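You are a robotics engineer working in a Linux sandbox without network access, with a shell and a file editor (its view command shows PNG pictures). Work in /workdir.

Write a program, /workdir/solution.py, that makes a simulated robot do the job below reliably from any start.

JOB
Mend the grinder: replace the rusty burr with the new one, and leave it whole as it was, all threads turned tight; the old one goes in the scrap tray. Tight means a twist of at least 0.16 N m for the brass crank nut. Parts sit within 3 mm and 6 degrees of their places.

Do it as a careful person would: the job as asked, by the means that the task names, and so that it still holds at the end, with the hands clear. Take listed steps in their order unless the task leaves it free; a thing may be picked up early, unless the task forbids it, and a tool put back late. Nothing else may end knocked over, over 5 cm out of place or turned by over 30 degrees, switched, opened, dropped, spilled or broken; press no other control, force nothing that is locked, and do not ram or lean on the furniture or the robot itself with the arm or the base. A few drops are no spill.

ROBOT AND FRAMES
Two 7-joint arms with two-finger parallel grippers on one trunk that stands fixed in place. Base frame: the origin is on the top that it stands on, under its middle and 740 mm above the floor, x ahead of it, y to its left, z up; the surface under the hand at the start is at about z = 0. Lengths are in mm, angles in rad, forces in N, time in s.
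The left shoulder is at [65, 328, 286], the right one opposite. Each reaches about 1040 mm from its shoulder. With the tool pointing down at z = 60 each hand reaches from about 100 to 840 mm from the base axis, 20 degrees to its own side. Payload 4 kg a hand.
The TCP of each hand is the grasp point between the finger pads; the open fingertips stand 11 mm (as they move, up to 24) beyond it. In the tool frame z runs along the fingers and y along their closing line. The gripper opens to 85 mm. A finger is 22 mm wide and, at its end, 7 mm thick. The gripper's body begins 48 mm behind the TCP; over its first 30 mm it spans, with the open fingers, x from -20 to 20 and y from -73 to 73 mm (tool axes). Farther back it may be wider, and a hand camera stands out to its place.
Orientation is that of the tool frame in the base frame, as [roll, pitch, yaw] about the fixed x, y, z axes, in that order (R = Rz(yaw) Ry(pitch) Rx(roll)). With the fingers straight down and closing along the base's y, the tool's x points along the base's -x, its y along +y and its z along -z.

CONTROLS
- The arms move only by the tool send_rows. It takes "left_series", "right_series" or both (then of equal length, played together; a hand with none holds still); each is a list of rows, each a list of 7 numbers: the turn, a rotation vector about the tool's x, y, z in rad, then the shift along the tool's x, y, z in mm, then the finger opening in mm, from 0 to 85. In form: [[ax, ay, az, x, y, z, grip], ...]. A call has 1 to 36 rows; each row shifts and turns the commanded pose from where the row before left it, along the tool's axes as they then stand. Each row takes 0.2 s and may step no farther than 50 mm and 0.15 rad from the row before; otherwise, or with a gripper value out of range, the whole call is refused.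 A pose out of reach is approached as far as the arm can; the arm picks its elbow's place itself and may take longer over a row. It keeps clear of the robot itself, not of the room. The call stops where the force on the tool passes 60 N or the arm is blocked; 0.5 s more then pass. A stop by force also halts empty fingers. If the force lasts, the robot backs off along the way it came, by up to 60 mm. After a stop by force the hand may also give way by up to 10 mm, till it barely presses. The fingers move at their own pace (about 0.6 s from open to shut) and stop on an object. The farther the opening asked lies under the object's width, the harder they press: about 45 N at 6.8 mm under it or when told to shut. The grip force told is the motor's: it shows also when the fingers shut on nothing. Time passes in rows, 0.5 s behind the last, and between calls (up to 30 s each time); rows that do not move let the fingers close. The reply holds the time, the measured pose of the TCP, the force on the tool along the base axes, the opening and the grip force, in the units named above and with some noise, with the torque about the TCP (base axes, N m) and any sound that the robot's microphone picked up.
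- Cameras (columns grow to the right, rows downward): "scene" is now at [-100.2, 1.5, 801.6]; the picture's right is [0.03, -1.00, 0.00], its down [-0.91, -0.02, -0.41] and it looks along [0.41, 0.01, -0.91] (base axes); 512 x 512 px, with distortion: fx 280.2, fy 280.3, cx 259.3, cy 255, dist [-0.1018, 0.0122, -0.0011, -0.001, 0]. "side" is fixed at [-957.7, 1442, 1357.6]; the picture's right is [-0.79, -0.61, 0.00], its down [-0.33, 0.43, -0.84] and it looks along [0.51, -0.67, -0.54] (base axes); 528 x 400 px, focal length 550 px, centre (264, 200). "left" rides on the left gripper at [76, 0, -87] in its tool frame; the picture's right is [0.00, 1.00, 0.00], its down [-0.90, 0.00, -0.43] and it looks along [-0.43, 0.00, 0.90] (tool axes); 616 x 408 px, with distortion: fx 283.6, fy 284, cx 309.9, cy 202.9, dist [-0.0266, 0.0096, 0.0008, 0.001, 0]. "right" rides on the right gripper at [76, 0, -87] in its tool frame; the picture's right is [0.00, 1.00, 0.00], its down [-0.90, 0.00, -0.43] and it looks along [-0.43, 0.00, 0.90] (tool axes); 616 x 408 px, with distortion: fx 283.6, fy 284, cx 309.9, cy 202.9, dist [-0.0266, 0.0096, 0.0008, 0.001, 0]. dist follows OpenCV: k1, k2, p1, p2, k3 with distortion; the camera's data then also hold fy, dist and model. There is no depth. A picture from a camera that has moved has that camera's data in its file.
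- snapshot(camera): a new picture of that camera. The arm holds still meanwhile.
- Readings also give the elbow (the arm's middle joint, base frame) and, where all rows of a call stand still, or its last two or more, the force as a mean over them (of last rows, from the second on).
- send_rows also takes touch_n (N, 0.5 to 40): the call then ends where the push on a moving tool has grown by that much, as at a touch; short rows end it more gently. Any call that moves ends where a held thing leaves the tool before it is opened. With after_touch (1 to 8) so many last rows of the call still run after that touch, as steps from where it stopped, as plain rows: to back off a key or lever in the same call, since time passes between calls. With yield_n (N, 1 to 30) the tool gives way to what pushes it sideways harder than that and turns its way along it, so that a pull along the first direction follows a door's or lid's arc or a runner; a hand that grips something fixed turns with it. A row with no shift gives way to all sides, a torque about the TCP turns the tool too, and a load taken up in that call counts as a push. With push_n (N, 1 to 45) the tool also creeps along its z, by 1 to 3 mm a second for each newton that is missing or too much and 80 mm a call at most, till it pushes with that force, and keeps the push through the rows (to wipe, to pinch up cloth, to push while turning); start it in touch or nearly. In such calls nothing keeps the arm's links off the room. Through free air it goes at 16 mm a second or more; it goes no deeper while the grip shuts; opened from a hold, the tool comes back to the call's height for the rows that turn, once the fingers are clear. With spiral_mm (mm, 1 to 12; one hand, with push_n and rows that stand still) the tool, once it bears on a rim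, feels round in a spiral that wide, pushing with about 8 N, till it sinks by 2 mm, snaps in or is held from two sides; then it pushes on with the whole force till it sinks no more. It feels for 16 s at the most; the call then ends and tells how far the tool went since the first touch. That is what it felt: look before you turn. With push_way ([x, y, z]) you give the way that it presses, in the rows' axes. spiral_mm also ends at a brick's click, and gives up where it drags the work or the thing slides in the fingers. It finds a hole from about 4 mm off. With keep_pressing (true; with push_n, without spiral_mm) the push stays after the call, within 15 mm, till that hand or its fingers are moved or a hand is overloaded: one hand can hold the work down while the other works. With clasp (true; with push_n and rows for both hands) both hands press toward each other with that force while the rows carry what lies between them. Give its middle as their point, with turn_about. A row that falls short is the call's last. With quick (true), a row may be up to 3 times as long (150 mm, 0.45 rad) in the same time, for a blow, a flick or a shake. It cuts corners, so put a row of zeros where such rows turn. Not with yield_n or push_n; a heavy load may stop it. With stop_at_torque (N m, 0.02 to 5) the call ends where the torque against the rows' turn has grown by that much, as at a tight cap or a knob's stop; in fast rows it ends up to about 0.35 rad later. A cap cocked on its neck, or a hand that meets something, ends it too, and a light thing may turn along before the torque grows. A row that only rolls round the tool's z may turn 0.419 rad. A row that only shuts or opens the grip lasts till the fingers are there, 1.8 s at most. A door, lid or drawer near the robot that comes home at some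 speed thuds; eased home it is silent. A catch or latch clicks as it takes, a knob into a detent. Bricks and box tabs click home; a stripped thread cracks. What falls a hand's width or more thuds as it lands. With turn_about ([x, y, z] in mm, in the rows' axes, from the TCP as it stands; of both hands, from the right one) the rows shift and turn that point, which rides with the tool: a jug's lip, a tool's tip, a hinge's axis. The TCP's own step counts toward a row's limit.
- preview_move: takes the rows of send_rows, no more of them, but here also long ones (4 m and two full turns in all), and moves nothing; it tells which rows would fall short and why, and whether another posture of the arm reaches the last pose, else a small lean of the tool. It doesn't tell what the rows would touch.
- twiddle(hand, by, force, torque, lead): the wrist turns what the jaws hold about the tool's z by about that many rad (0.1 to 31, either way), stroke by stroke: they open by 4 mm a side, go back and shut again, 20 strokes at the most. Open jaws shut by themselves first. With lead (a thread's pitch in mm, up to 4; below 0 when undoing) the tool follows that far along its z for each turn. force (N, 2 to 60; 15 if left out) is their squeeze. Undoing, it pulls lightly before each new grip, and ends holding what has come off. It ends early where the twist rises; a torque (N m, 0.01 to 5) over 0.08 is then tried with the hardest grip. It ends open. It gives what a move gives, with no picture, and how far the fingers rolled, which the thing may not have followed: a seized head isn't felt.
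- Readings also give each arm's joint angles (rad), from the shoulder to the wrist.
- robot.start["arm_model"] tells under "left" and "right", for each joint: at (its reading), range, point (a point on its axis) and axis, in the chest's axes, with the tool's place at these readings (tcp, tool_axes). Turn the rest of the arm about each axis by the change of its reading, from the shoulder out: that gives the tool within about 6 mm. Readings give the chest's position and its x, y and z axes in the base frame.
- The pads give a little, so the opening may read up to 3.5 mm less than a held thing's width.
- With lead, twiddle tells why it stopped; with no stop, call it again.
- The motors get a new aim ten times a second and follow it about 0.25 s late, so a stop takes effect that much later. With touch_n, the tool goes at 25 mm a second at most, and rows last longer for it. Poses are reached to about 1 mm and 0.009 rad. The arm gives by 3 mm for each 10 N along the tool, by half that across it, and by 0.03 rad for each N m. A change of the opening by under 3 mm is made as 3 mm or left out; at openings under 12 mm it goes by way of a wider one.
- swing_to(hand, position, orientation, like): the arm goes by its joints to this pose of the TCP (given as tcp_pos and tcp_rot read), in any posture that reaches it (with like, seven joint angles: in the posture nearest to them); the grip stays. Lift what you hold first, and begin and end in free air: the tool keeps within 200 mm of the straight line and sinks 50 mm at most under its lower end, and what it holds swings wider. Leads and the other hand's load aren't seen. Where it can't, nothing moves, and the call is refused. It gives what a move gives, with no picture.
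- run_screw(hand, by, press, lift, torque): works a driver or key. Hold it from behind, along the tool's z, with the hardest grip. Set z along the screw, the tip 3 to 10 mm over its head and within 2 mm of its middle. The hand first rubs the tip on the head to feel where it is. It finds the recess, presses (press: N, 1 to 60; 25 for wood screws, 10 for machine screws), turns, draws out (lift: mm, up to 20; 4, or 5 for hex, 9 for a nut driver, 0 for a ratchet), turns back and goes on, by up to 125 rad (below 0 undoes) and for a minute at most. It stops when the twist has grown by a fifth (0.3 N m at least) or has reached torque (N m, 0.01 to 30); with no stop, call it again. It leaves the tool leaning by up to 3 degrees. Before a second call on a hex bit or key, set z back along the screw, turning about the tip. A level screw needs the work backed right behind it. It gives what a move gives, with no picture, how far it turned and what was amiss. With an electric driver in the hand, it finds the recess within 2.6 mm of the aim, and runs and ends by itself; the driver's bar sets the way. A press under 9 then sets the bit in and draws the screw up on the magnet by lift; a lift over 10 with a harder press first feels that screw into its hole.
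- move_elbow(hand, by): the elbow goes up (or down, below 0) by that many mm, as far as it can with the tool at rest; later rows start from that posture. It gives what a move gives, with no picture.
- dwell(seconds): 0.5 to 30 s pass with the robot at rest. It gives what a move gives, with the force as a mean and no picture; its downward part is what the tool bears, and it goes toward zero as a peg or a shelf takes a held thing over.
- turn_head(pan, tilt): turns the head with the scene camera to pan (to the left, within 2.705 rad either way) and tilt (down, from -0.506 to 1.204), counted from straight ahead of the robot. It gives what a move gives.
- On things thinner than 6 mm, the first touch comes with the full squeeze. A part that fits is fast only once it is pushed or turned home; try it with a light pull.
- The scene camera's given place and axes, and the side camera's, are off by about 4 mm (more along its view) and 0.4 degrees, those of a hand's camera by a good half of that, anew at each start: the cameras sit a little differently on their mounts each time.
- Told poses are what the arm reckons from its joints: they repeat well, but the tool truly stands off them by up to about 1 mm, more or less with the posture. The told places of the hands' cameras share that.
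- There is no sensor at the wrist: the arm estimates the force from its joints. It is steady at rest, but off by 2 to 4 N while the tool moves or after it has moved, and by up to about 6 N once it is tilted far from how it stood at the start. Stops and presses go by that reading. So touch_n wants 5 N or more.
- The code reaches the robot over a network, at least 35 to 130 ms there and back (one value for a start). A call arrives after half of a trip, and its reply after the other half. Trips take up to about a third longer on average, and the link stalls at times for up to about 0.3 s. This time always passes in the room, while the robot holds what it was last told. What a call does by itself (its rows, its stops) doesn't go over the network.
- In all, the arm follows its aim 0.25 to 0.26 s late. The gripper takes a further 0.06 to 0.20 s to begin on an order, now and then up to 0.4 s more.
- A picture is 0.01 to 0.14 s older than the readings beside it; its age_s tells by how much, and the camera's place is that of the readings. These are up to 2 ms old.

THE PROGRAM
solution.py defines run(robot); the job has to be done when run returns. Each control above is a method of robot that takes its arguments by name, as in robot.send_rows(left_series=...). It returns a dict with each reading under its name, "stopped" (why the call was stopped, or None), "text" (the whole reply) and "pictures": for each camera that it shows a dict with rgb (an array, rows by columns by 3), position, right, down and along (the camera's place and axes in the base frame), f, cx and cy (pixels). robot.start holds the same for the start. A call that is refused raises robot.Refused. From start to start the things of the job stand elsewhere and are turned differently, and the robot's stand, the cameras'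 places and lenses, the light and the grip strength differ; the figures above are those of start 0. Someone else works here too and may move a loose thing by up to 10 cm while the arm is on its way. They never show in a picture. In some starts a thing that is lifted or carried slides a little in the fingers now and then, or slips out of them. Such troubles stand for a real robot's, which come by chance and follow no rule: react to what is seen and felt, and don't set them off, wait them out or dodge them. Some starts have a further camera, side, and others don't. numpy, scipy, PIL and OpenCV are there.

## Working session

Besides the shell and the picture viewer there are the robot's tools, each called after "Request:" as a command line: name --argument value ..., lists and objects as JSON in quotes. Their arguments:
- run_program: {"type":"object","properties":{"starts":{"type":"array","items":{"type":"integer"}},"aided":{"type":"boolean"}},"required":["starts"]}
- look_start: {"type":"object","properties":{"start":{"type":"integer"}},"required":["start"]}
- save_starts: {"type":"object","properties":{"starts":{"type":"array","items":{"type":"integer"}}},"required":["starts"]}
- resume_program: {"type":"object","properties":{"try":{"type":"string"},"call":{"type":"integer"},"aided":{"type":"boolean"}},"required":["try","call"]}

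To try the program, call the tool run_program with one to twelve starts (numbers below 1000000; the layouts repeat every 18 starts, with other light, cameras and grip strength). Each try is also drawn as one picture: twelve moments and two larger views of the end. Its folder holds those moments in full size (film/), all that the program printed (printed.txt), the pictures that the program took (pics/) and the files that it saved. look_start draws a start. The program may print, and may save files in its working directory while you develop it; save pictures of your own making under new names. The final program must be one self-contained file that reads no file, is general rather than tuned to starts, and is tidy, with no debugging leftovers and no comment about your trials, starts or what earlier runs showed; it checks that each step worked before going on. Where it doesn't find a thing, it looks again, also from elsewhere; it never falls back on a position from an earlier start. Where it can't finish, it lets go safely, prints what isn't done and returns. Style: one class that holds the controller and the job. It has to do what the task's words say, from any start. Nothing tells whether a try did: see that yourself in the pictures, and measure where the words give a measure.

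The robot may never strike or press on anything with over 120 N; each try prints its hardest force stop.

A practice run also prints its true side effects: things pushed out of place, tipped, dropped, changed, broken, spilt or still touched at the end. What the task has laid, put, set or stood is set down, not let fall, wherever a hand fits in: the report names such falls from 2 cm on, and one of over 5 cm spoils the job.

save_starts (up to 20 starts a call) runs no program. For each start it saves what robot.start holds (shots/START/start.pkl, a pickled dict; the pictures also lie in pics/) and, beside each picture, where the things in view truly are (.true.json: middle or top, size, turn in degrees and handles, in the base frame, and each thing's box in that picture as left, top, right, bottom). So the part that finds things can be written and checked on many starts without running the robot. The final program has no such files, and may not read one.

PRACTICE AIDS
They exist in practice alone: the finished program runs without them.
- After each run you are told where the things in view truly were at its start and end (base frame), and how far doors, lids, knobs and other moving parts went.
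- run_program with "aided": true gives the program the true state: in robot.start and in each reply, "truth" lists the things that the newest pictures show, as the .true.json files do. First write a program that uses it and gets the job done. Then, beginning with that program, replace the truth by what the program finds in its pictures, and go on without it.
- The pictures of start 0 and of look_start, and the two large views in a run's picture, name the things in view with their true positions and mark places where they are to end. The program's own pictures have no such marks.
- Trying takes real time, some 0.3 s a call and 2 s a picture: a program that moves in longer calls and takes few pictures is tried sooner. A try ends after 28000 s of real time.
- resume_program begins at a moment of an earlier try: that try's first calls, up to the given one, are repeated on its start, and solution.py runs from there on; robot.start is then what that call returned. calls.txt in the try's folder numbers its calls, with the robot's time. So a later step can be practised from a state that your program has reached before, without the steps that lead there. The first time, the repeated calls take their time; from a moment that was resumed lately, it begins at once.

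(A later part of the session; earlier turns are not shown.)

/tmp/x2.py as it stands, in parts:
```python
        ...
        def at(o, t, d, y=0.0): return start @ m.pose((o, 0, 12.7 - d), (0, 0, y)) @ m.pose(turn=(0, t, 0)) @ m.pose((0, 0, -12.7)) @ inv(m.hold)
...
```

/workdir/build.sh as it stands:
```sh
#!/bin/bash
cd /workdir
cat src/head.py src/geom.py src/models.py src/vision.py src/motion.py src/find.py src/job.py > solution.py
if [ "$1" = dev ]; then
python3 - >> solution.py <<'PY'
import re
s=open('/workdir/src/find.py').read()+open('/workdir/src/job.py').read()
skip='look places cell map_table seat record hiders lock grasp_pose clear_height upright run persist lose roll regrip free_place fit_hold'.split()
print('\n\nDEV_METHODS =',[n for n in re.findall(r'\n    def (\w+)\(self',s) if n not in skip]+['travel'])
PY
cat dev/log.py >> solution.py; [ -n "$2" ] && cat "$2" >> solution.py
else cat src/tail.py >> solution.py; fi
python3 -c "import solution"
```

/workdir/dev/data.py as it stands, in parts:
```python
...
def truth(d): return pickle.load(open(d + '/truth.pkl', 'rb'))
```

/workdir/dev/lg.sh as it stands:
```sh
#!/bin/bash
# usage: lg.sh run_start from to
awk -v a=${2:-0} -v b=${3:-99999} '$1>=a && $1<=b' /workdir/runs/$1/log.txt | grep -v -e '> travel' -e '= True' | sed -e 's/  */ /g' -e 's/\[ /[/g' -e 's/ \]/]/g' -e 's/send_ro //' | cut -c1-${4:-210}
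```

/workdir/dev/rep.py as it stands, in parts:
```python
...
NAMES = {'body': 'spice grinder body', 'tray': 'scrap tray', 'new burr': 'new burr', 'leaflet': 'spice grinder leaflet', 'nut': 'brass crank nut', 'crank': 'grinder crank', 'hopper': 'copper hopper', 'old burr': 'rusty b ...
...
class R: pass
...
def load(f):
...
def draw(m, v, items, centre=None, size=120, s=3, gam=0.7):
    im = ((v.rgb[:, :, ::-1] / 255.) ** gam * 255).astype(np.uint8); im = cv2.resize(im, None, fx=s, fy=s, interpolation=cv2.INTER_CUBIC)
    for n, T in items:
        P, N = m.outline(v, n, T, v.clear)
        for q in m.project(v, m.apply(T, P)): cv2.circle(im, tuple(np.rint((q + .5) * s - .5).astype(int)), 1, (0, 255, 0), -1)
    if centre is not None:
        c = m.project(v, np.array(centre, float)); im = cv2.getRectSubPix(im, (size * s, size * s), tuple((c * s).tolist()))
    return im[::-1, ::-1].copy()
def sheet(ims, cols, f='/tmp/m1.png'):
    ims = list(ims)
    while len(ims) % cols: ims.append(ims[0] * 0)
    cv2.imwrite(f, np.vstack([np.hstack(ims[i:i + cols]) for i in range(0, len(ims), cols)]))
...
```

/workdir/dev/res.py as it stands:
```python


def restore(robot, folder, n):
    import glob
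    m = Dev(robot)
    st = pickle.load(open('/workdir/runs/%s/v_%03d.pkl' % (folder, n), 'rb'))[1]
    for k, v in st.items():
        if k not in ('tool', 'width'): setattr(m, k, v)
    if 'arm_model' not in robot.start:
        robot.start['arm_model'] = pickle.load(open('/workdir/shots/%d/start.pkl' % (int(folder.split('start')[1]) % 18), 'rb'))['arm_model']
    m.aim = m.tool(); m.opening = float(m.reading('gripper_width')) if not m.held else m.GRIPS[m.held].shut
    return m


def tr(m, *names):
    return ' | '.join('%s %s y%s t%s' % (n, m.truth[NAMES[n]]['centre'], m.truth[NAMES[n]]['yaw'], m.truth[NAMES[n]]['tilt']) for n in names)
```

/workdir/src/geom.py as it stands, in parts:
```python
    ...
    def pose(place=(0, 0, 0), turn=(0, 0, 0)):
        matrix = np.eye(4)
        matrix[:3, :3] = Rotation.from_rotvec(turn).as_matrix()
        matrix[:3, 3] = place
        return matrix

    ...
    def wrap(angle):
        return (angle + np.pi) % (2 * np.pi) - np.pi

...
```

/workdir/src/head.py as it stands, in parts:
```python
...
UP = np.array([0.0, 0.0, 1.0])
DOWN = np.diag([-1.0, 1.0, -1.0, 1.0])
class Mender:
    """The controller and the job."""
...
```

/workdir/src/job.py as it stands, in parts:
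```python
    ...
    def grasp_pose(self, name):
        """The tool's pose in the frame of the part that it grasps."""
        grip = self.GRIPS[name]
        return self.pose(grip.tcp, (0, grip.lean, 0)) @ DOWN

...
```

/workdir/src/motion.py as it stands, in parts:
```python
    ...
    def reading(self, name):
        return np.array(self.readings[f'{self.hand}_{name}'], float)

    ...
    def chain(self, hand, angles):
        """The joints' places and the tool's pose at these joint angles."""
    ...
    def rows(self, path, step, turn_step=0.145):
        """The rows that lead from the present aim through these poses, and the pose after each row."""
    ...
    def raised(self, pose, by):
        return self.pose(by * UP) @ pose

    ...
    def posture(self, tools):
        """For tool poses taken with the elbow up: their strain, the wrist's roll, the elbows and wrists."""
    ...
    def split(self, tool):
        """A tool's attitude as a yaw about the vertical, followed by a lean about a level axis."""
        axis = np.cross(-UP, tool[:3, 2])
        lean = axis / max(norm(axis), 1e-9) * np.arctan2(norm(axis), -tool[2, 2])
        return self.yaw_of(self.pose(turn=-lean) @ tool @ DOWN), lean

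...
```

View /tmp/m1.png

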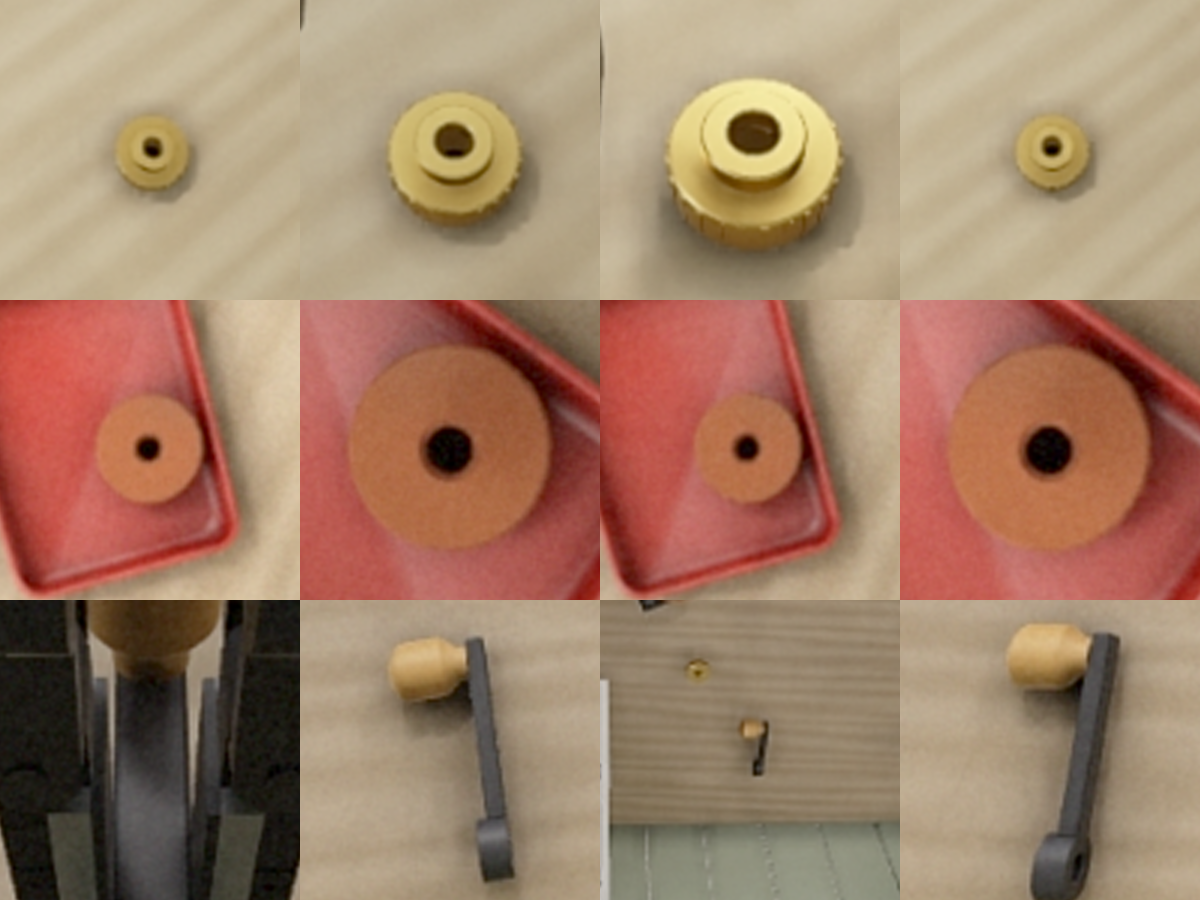

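```bash
cd /workdir && grep -h "refine crank" runs/029_*/log.txt | awk '$7!=""' | grep -v "tilt [3-9]\.\|tilt 90" | sed 's/  */ /g' | cut -c1-110 | head -24; dev/lg.sh 029_start1 385 400 170 | tail -22; cat > /tmp/a.py <<'E'
exec(open('/workdir/dev/rep.py').read())
ims=[]
for run,ns,name in (('029_start14',(33,34,35),'crank'),):
    for n in ns:
        m,v=load('/workdir/runs/%s/v_%03d.pkl'%(run,n))
        t=m.truth[NAMES[name]]
        ims.append(draw(m,v,[(name,m.at[name])],t['centre'],200,2))
sheet(ims,3)
E
python3 /tmp/a.py
```

```text
 201.7 refine crank share 0.84 [ 477.2 -102.7 145. ] tilt 2.8 est-true [ 0.2 -0.3 1.2] tilt 4
 235.2 refine crank share 0.73 [414.8 82.8 0.3] tilt 0.0 est-true [1.5 0.3 0.3] tilt 0
 471.6 refine crank share 0.75 [414.7 82.7 0.6] tilt 0.0 est-true [1.4 0.2 0.6] tilt 0
 475.8 refine crank share 0.69 [414.7 83.1 1.1] tilt 0.0 est-true [1.5 0.6 1.1] tilt 0
 505.4 refine crank share 0.80 [ 477.6 -102.6 145. ] tilt 2.5 est-true [ 0.5 -0.2 1.4] tilt 4
 199.0 refine crank share 0.84 [562.4 -32.8 144.3] tilt 2.7 est-true [ 0.1 -1.6 0.6] tilt 4
 234.3 refine crank share 0.67 [ 710.5 -229.2 0.3] tilt 0.0 est-true [1.1 0. 0.3] tilt 0
 208.0 refine crank share 0.83 [590.5 -2.5 145. ] tilt 2.7 est-true [-1.1 1.2 1.2] tilt 4
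 241.4 refine crank share 0.64 [ 650.6 -283.9 0.3] tilt 0.0 est-true [ 0.6 -0. 0.3] tilt 0
 443.2 refine crank share 0.66 [ 650.4 -283.7 0.8] tilt 0.0 est-true [0.4 0.2 0.8] tilt 0
 451.3 refine crank share 0.62 [ 650.6 -283.7 1.1] tilt 0.0 est-true [0.6 0.2 1.1] tilt 0
 485.8 refine crank share 0.79 [590.6 -2.5 144.9] tilt 2.5 est-true [-1. 1.4 1.3] tilt 4
 212.5 refine crank share 0.89 [247.5 65.6 144.7] tilt 2.6 est-true [2. 1.1 1. ] tilt 4
 248.5 refine crank share 0.91 [563.7 240.1 0.5] tilt 0.0 est-true [ 3.3 -0.6 0.5] tilt 0
 457.2 refine crank share 0.94 [563.8 240.1 0.7] tilt 0.0 est-true [ 3.4 -0.6 0.7] tilt 0
 461.7 refine crank share 0.78 [563.8 240.1 0.8] tilt 0.0 est-true [ 3.4 -0.6 0.8] tilt 0
 199.6 refine crank share 0.80 [619. 141.8 144.8] tilt 2.9 est-true [ 3.4 -1. 1. ] tilt 4
 233.3 refine crank share 0.61 [577.1 349. 0.3] tilt 0.0 est-true [ 3.1 -0.9 0.3] tilt 0
 454.7 refine crank share 0.69 [577.2 349. 0.7] tilt 0.0 est-true [ 3.2 -1. 0.7] tilt 0
 462.2 refine crank share 0.63 [577.4 349.2 0.9] tilt 0.0 est-true [ 3.4 -0.8 0.9] tilt 0
 496.0 refine crank share 0.78 [618.5 141.9 144.6] tilt 2.5 est-true [ 3.1 -0.9 1. ] tilt 4
 233.6 refine crank share 0.77 [382.3 -18.8 0.3] tilt 0.0 est-true [ 0.3 -0.4 0.3] tilt 0
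 478.2 refine crank share 0.79 [382.3 -18.7 0.7] tilt 0.0 est-true [ 0.2 -0.4 0.7] tilt 0
 485.1 refine crank share 0.73 [382.6 -18.4 1.5] tilt 0.0 est-true [ 0.5 -0. 1.5] tilt 0
 386.8 #202 1 [263.8 12.4 29.5] w 44.0 F [3.7 0.4 1.6] q [1.8 0.9 0.5 1.9 0.3 0.7 -2.3] ez 540 
 388.2 #203 4 [263.2 12. 74.1] w 44.0 F [3. -0.6 -2.2] q [1.8 0.8 0.5 1.9 0.4 0.8 -2.2] ez 575 est-true [0.7 -0.6 -0.2] tilt 0 
 388.2 #204 PIC 25
 388.2 > measure_hold
 388.2 fit_hold share 0.54 [-13.7 -0.3 26.1] tilt 0.1 est-true [1.2 -0.6 0.1] tilt 0
 388.2 fit_hold share 0.56 [-13.4 -0.3 25.7] tilt 0.5 est-true [1.3 -0.5 0.7] tilt 0
 388.2 > slide_on
 394.6 #205 22 [475.7 -107.2 271.3] w 44.0 F [0. 1.3 -3.8] q [-0.4 0.4 -0.6 1.9 -0.6 0.8 1.6] ez 680 est-true [0.5 0.4 0.3] tilt 1 
 397.4 #206 6 12 [475.8 -108. 215.] w 43.6 F [-0.2 1.3 -3.] q [-0.4 0.5 -0.7 1.9 -0.6 0.6 1.7] ez 663 est-true [0.6 0.6 1.] tilt 1 
 397.4 > find body
 397.4 #207 PIC 26
 397.4 > locate body
 397.4 refine body share 0.99 [477.3 -102.7 0.] tilt 0.0 est-true [1.3 -0.7 0.] tilt 0
 397.4 refine body share 0.99 [477.3 -102.7 0.] tilt 0.0 est-true [1.3 -0.7 0.] tilt 0
 398.3 #208 1 [475.8 -108.5 214.6] w 43.6 F [-0.1 0.5 -3.1] q [-0.4 0.5 -0.7 1.9 -0.6 0.7 1.7] ez 661 est-true [0.5 0.1 0.6] tilt 0 
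 398.3 #209 PIC 27
 398.3 > measure_hold
 398.3 fit_hold share 0.35 [-15. 0.4 26.] tilt 0.3 est-true [1. -0.1 -0.1] tilt 0
 398.3 fit_hold share 0.80 [-13.3 0.4 24.1] tilt 0.2 est-true [1. -0. 2.5] tilt 0
 398.3 !! RAISED Setback the new burr does not sit in the fingers as it should
 398.3 > recover
```

View /tmp/m1.png

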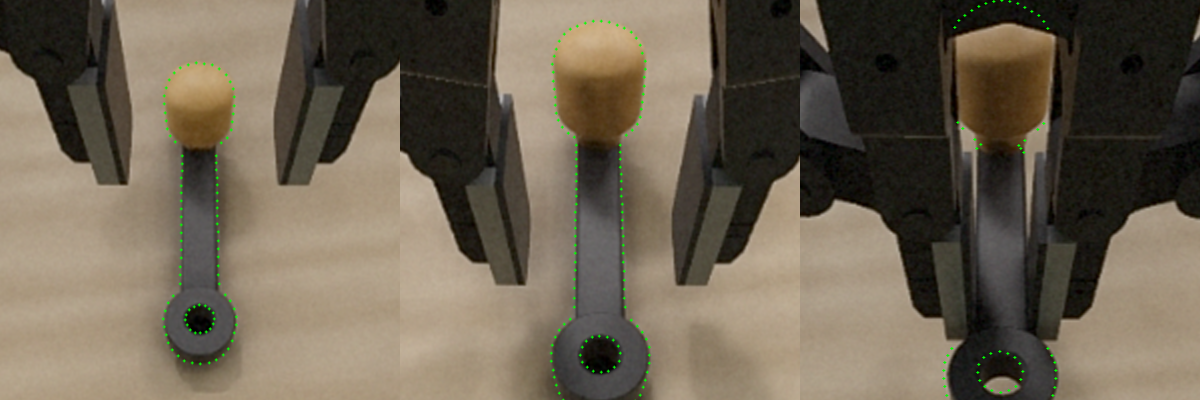

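```bash
cd /workdir && grep -n -B1 -A3 "196\.[0-9]" runs/029_start10/calls.txt | cut -c1-120 | head; cat > /tmp/x.py <<'E'

def run(robot):
    m = restore(robot, '029_start10', 9)
    goal = m.raised(m.at['crank'] @ m.grasp_pose('crank'), 52)
    print('q', m.reading('joint angles'), 'model roll', m.posture(m.aim[None])[1], m.posture(goal[None])[1], m.posture(goal[None])[0])
    start = m.aim
    (yaw, lean), (end_yaw, end_lean) = m.split(start), m.split(goal)
    for sweep in m.wrap(end_yaw - yaw) + 2 * np.pi * np.arange(-1, 2):
        if abs(sweep) > 5: continue
        level = np.array([m.pose((start[:3, 3] + share * (goal[:3, 3] - start[:3, 3])) * [1, 1, 0]) @ m.pose(turn=(yaw + share * sweep) * UP) @ DOWN for share in np.linspace(0, 1, 24)])
        path = [*m.raised(level, 240), goal]
        r = robot.preview_move(right_series=m.rows(path, 900., 3.)[0])
        print('sweep', round(sweep, 2), np.unwrap(m.posture(m.raised(level, 240))[1])[[0, -1]].round(2).tolist(), r['text'][:700])
    print({k: v for k, v in r.items() if k != 'text'}.keys())
    print(robot.start['arm_model']['right']['range'])
E
cat dev/res.py /tmp/x.py > /tmp/x2.py; ./build.sh dev /tmp/x2.py
```

```text
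110-110 195.5 s snapshot
111:111 196.5 s send_rows
112:112 196.6 s preview_move
113:113 196.7 s preview_move
114-114 197.6 s send_rows
115-115 204.1 s send_rows
116-116 205.1 s send_rows
```

Request:
resume_program --try "029_start10" --call 111 --aided true

```text
start 10: the program ran to its end; ended at 197 s after 2 calls; force stops 0; side effects: none; picture: runs/030_start10/film.png
truly, at the start (base frame, mm): spice grinder body middle [694.0, -185.0, 86.0], turned -12.0 degrees; new burr middle [532.0, -42.0, 11.0], turned -3.0 degrees; copper hopper middle [694.0, -185.0, 105.0], turned -12.0 degrees; grinder crank middle [731.0, -193.0, 162.0], turned -12.0 degrees; brass crank nut middle [694.0, -185.0, 166.0], turned -12.0 degrees; scrap tray top [915.0, -80.0, 4.0], turned -22.0 degrees
truly, at the end (base frame, mm): spice grinder body middle [694.0, -185.0, 86.0], turned -12.0 degrees; new burr middle [532.0, -42.0, 11.0], turned -3.0 degrees; copper hopper middle [694.0, -185.0, 105.0], turned -12.0 degrees; grinder crank middle [731.0, -193.0, 162.0], turned -12.0 degrees; brass crank nut middle [511.0, -214.0, 8.0], turned 115.0 degrees; scrap tray top [915.0, -80.0, 4.0], turned -22.0 degrees; scrap tray middle [915.0, -80.0, 11.0], turned -22.0 degrees
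q [-0.2  0.7 -0.6  1.7  0.6  0.9 -0. ] model roll [0.4] [2.7] [16.7]
sweep -4.05 [0.44, -3.56] right hand would fall short: row 24, 25 (row 24: joint 7 at its end (1 is at the shoulder); short by 10.0 mm and 0.192 rad; no clear posture reaches the last pose from here; it does with the tool turned by [0.14, -0.227, -0.017] rad about the base axes)
sweep 2.24 [0.44, 2.72] right hand would fall short: row 25 (row 25: joint 4 at its end (1 is at the shoulder); short by 4.0 mm and 0.017 rad; no clear posture reaches the last pose from here; it does with the tool turned by [0.14, -0.227, -0.017] rad about the base axes)
dict_keys(['stopped', 'right hand would fall short', 'truth', 'pictures'])
[[-3.05433, 3.05433], [-2.19911, 2.19911], [-3.05433, 3.05433], [0.03491, 2.53073], [-3.05433, 3.05433], [-2.04204, 2.04204], [-3.05433, 3.05433]]
```

```bash
cd /workdir && cat > /tmp/a.py <<'E'
exec(open('/workdir/dev/rep.py').read())
import json
for s in range(18):
    st=pickle.load(open(f'shots/{s}/start.pkl','rb')); r=R(); r.start=st; m=Mender(r)
    tj=json.load(open(glob.glob(f'shots/{s}/pics/*scene*.true.json')[0]))
    tj=tj if isinstance(tj,list) else tj.get('things',tj)
    t={o['name']:o for o in tj}
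    b=np.array(t['spice grinder body']['centre']); yaw=np.radians(t['spice grinder body']['yaw'])
    hand='left' if s in (0,14,15) else 'right'
    sh=m.chain(hand,m.REST)[0][1]
    c=b+25.5*np.array([np.cos(yaw),np.sin(yaw),0])
    f=lambda p,z: round(norm(np.array([p[0],p[1],z+m.HAND])-sh))
    tr=t.get('scrap tray',{}).get('centre',[0,0,0]); nb=t.get('new burr',{}).get('centre',[0,0,0])
    print(s,st['chest position'],sh,'nut seat',f(b,184),'nut 224',f(b,224),'crank',f(c,223),'hopper',f(b,253),'tray',f(tr,33),'new',f(nb,30))
E
python3 /tmp/a.py
```

```text
0 [0.0, -0.0, 286.0] [ 60.7 335.4 286. ] nut seat 349 nut 224 374 crank 393 hopper 394 tray 510 new 223
1 [-0.1, 0.1, 285.8] [  60.6 -335.2  285.8] nut seat 520 nut 224 537 crank 558 hopper 551 tray 345 new 405
2 [0.1, 0.1, 285.8] [  60.7 -335.2  285.8] nut seat 560 nut 224 576 crank 597 hopper 589 tray 345 new 645
3 [0.0, 0.2, 285.8] [  60.7 -335.1  285.8] nut seat 474 nut 224 493 crank 509 hopper 508 tray 610 new 345
4 [-0.0, 0.0, 285.9] [  60.7 -335.4  285.9] nut seat 535 nut 224 552 crank 573 hopper 565 tray 816 new 498
5 [-0.1, -0.0, 285.9] [  60.7 -335.3  285.9] nut seat 640 nut 224 654 crank 677 hopper 665 tray 345 new 731
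6 [-0.0, -0.1, 285.8] [  60.7 -335.5  285.8] nut seat 443 nut 224 463 crank 479 hopper 480 tray 346 new 385
7 [0.1, -0.0, 285.9] [  60.7 -335.4  285.9] nut seat 515 nut 224 533 crank 551 hopper 547 tray 635 new 669
8 [-0.0, 0.1, 285.8] [  60.7 -335.2  285.8] nut seat 411 nut 224 433 crank 449 hopper 450 tray 345 new 534
9 [-0.1, -0.3, 285.8] [  60.7 -335.7  285.8] nut seat 580 nut 224 596 crank 616 hopper 608 tray 346 new 514
10 [0.2, -0.1, 286.0] [  60.9 -335.4  286. ] nut seat 683 nut 224 696 crank 718 hopper 707 tray 346 new 558
11 [0.0, -0.1, 285.7] [  60.6 -335.4  285.7] nut seat 506 nut 224 523 crank 533 hopper 538 tray 346 new 503
12 [0.0, -0.1, 285.9] [  60.8 -335.4  285.9] nut seat 622 nut 224 636 crank 657 hopper 648 tray 346 new 553
13 [0.1, 0.0, 285.8] [  60.8 -335.3  285.8] nut seat 659 nut 224 673 crank 682 hopper 684 tray 346 new 400
14 [0.2, -0.1, 285.8] [ 61.  335.2 285.8] nut seat 387 nut 224 410 crank 429 hopper 428 tray 579 new 173
15 [-0.1, -0.1, 285.8] [ 60.7 335.3 285.8] nut seat 624 nut 224 639 crank 615 hopper 650 tray 443 new 800
16 [0.1, 0.0, 286.0] [  60.7 -335.3  286. ] nut seat 528 nut 224 545 crank 567 hopper 558 tray 345 new 304
17 [-0.0, -0.1, 286.0] [  60.7 -335.4  286. ] nut seat 562 nut 224 578 crank 597 hopper 591 tray 346 new 559
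```

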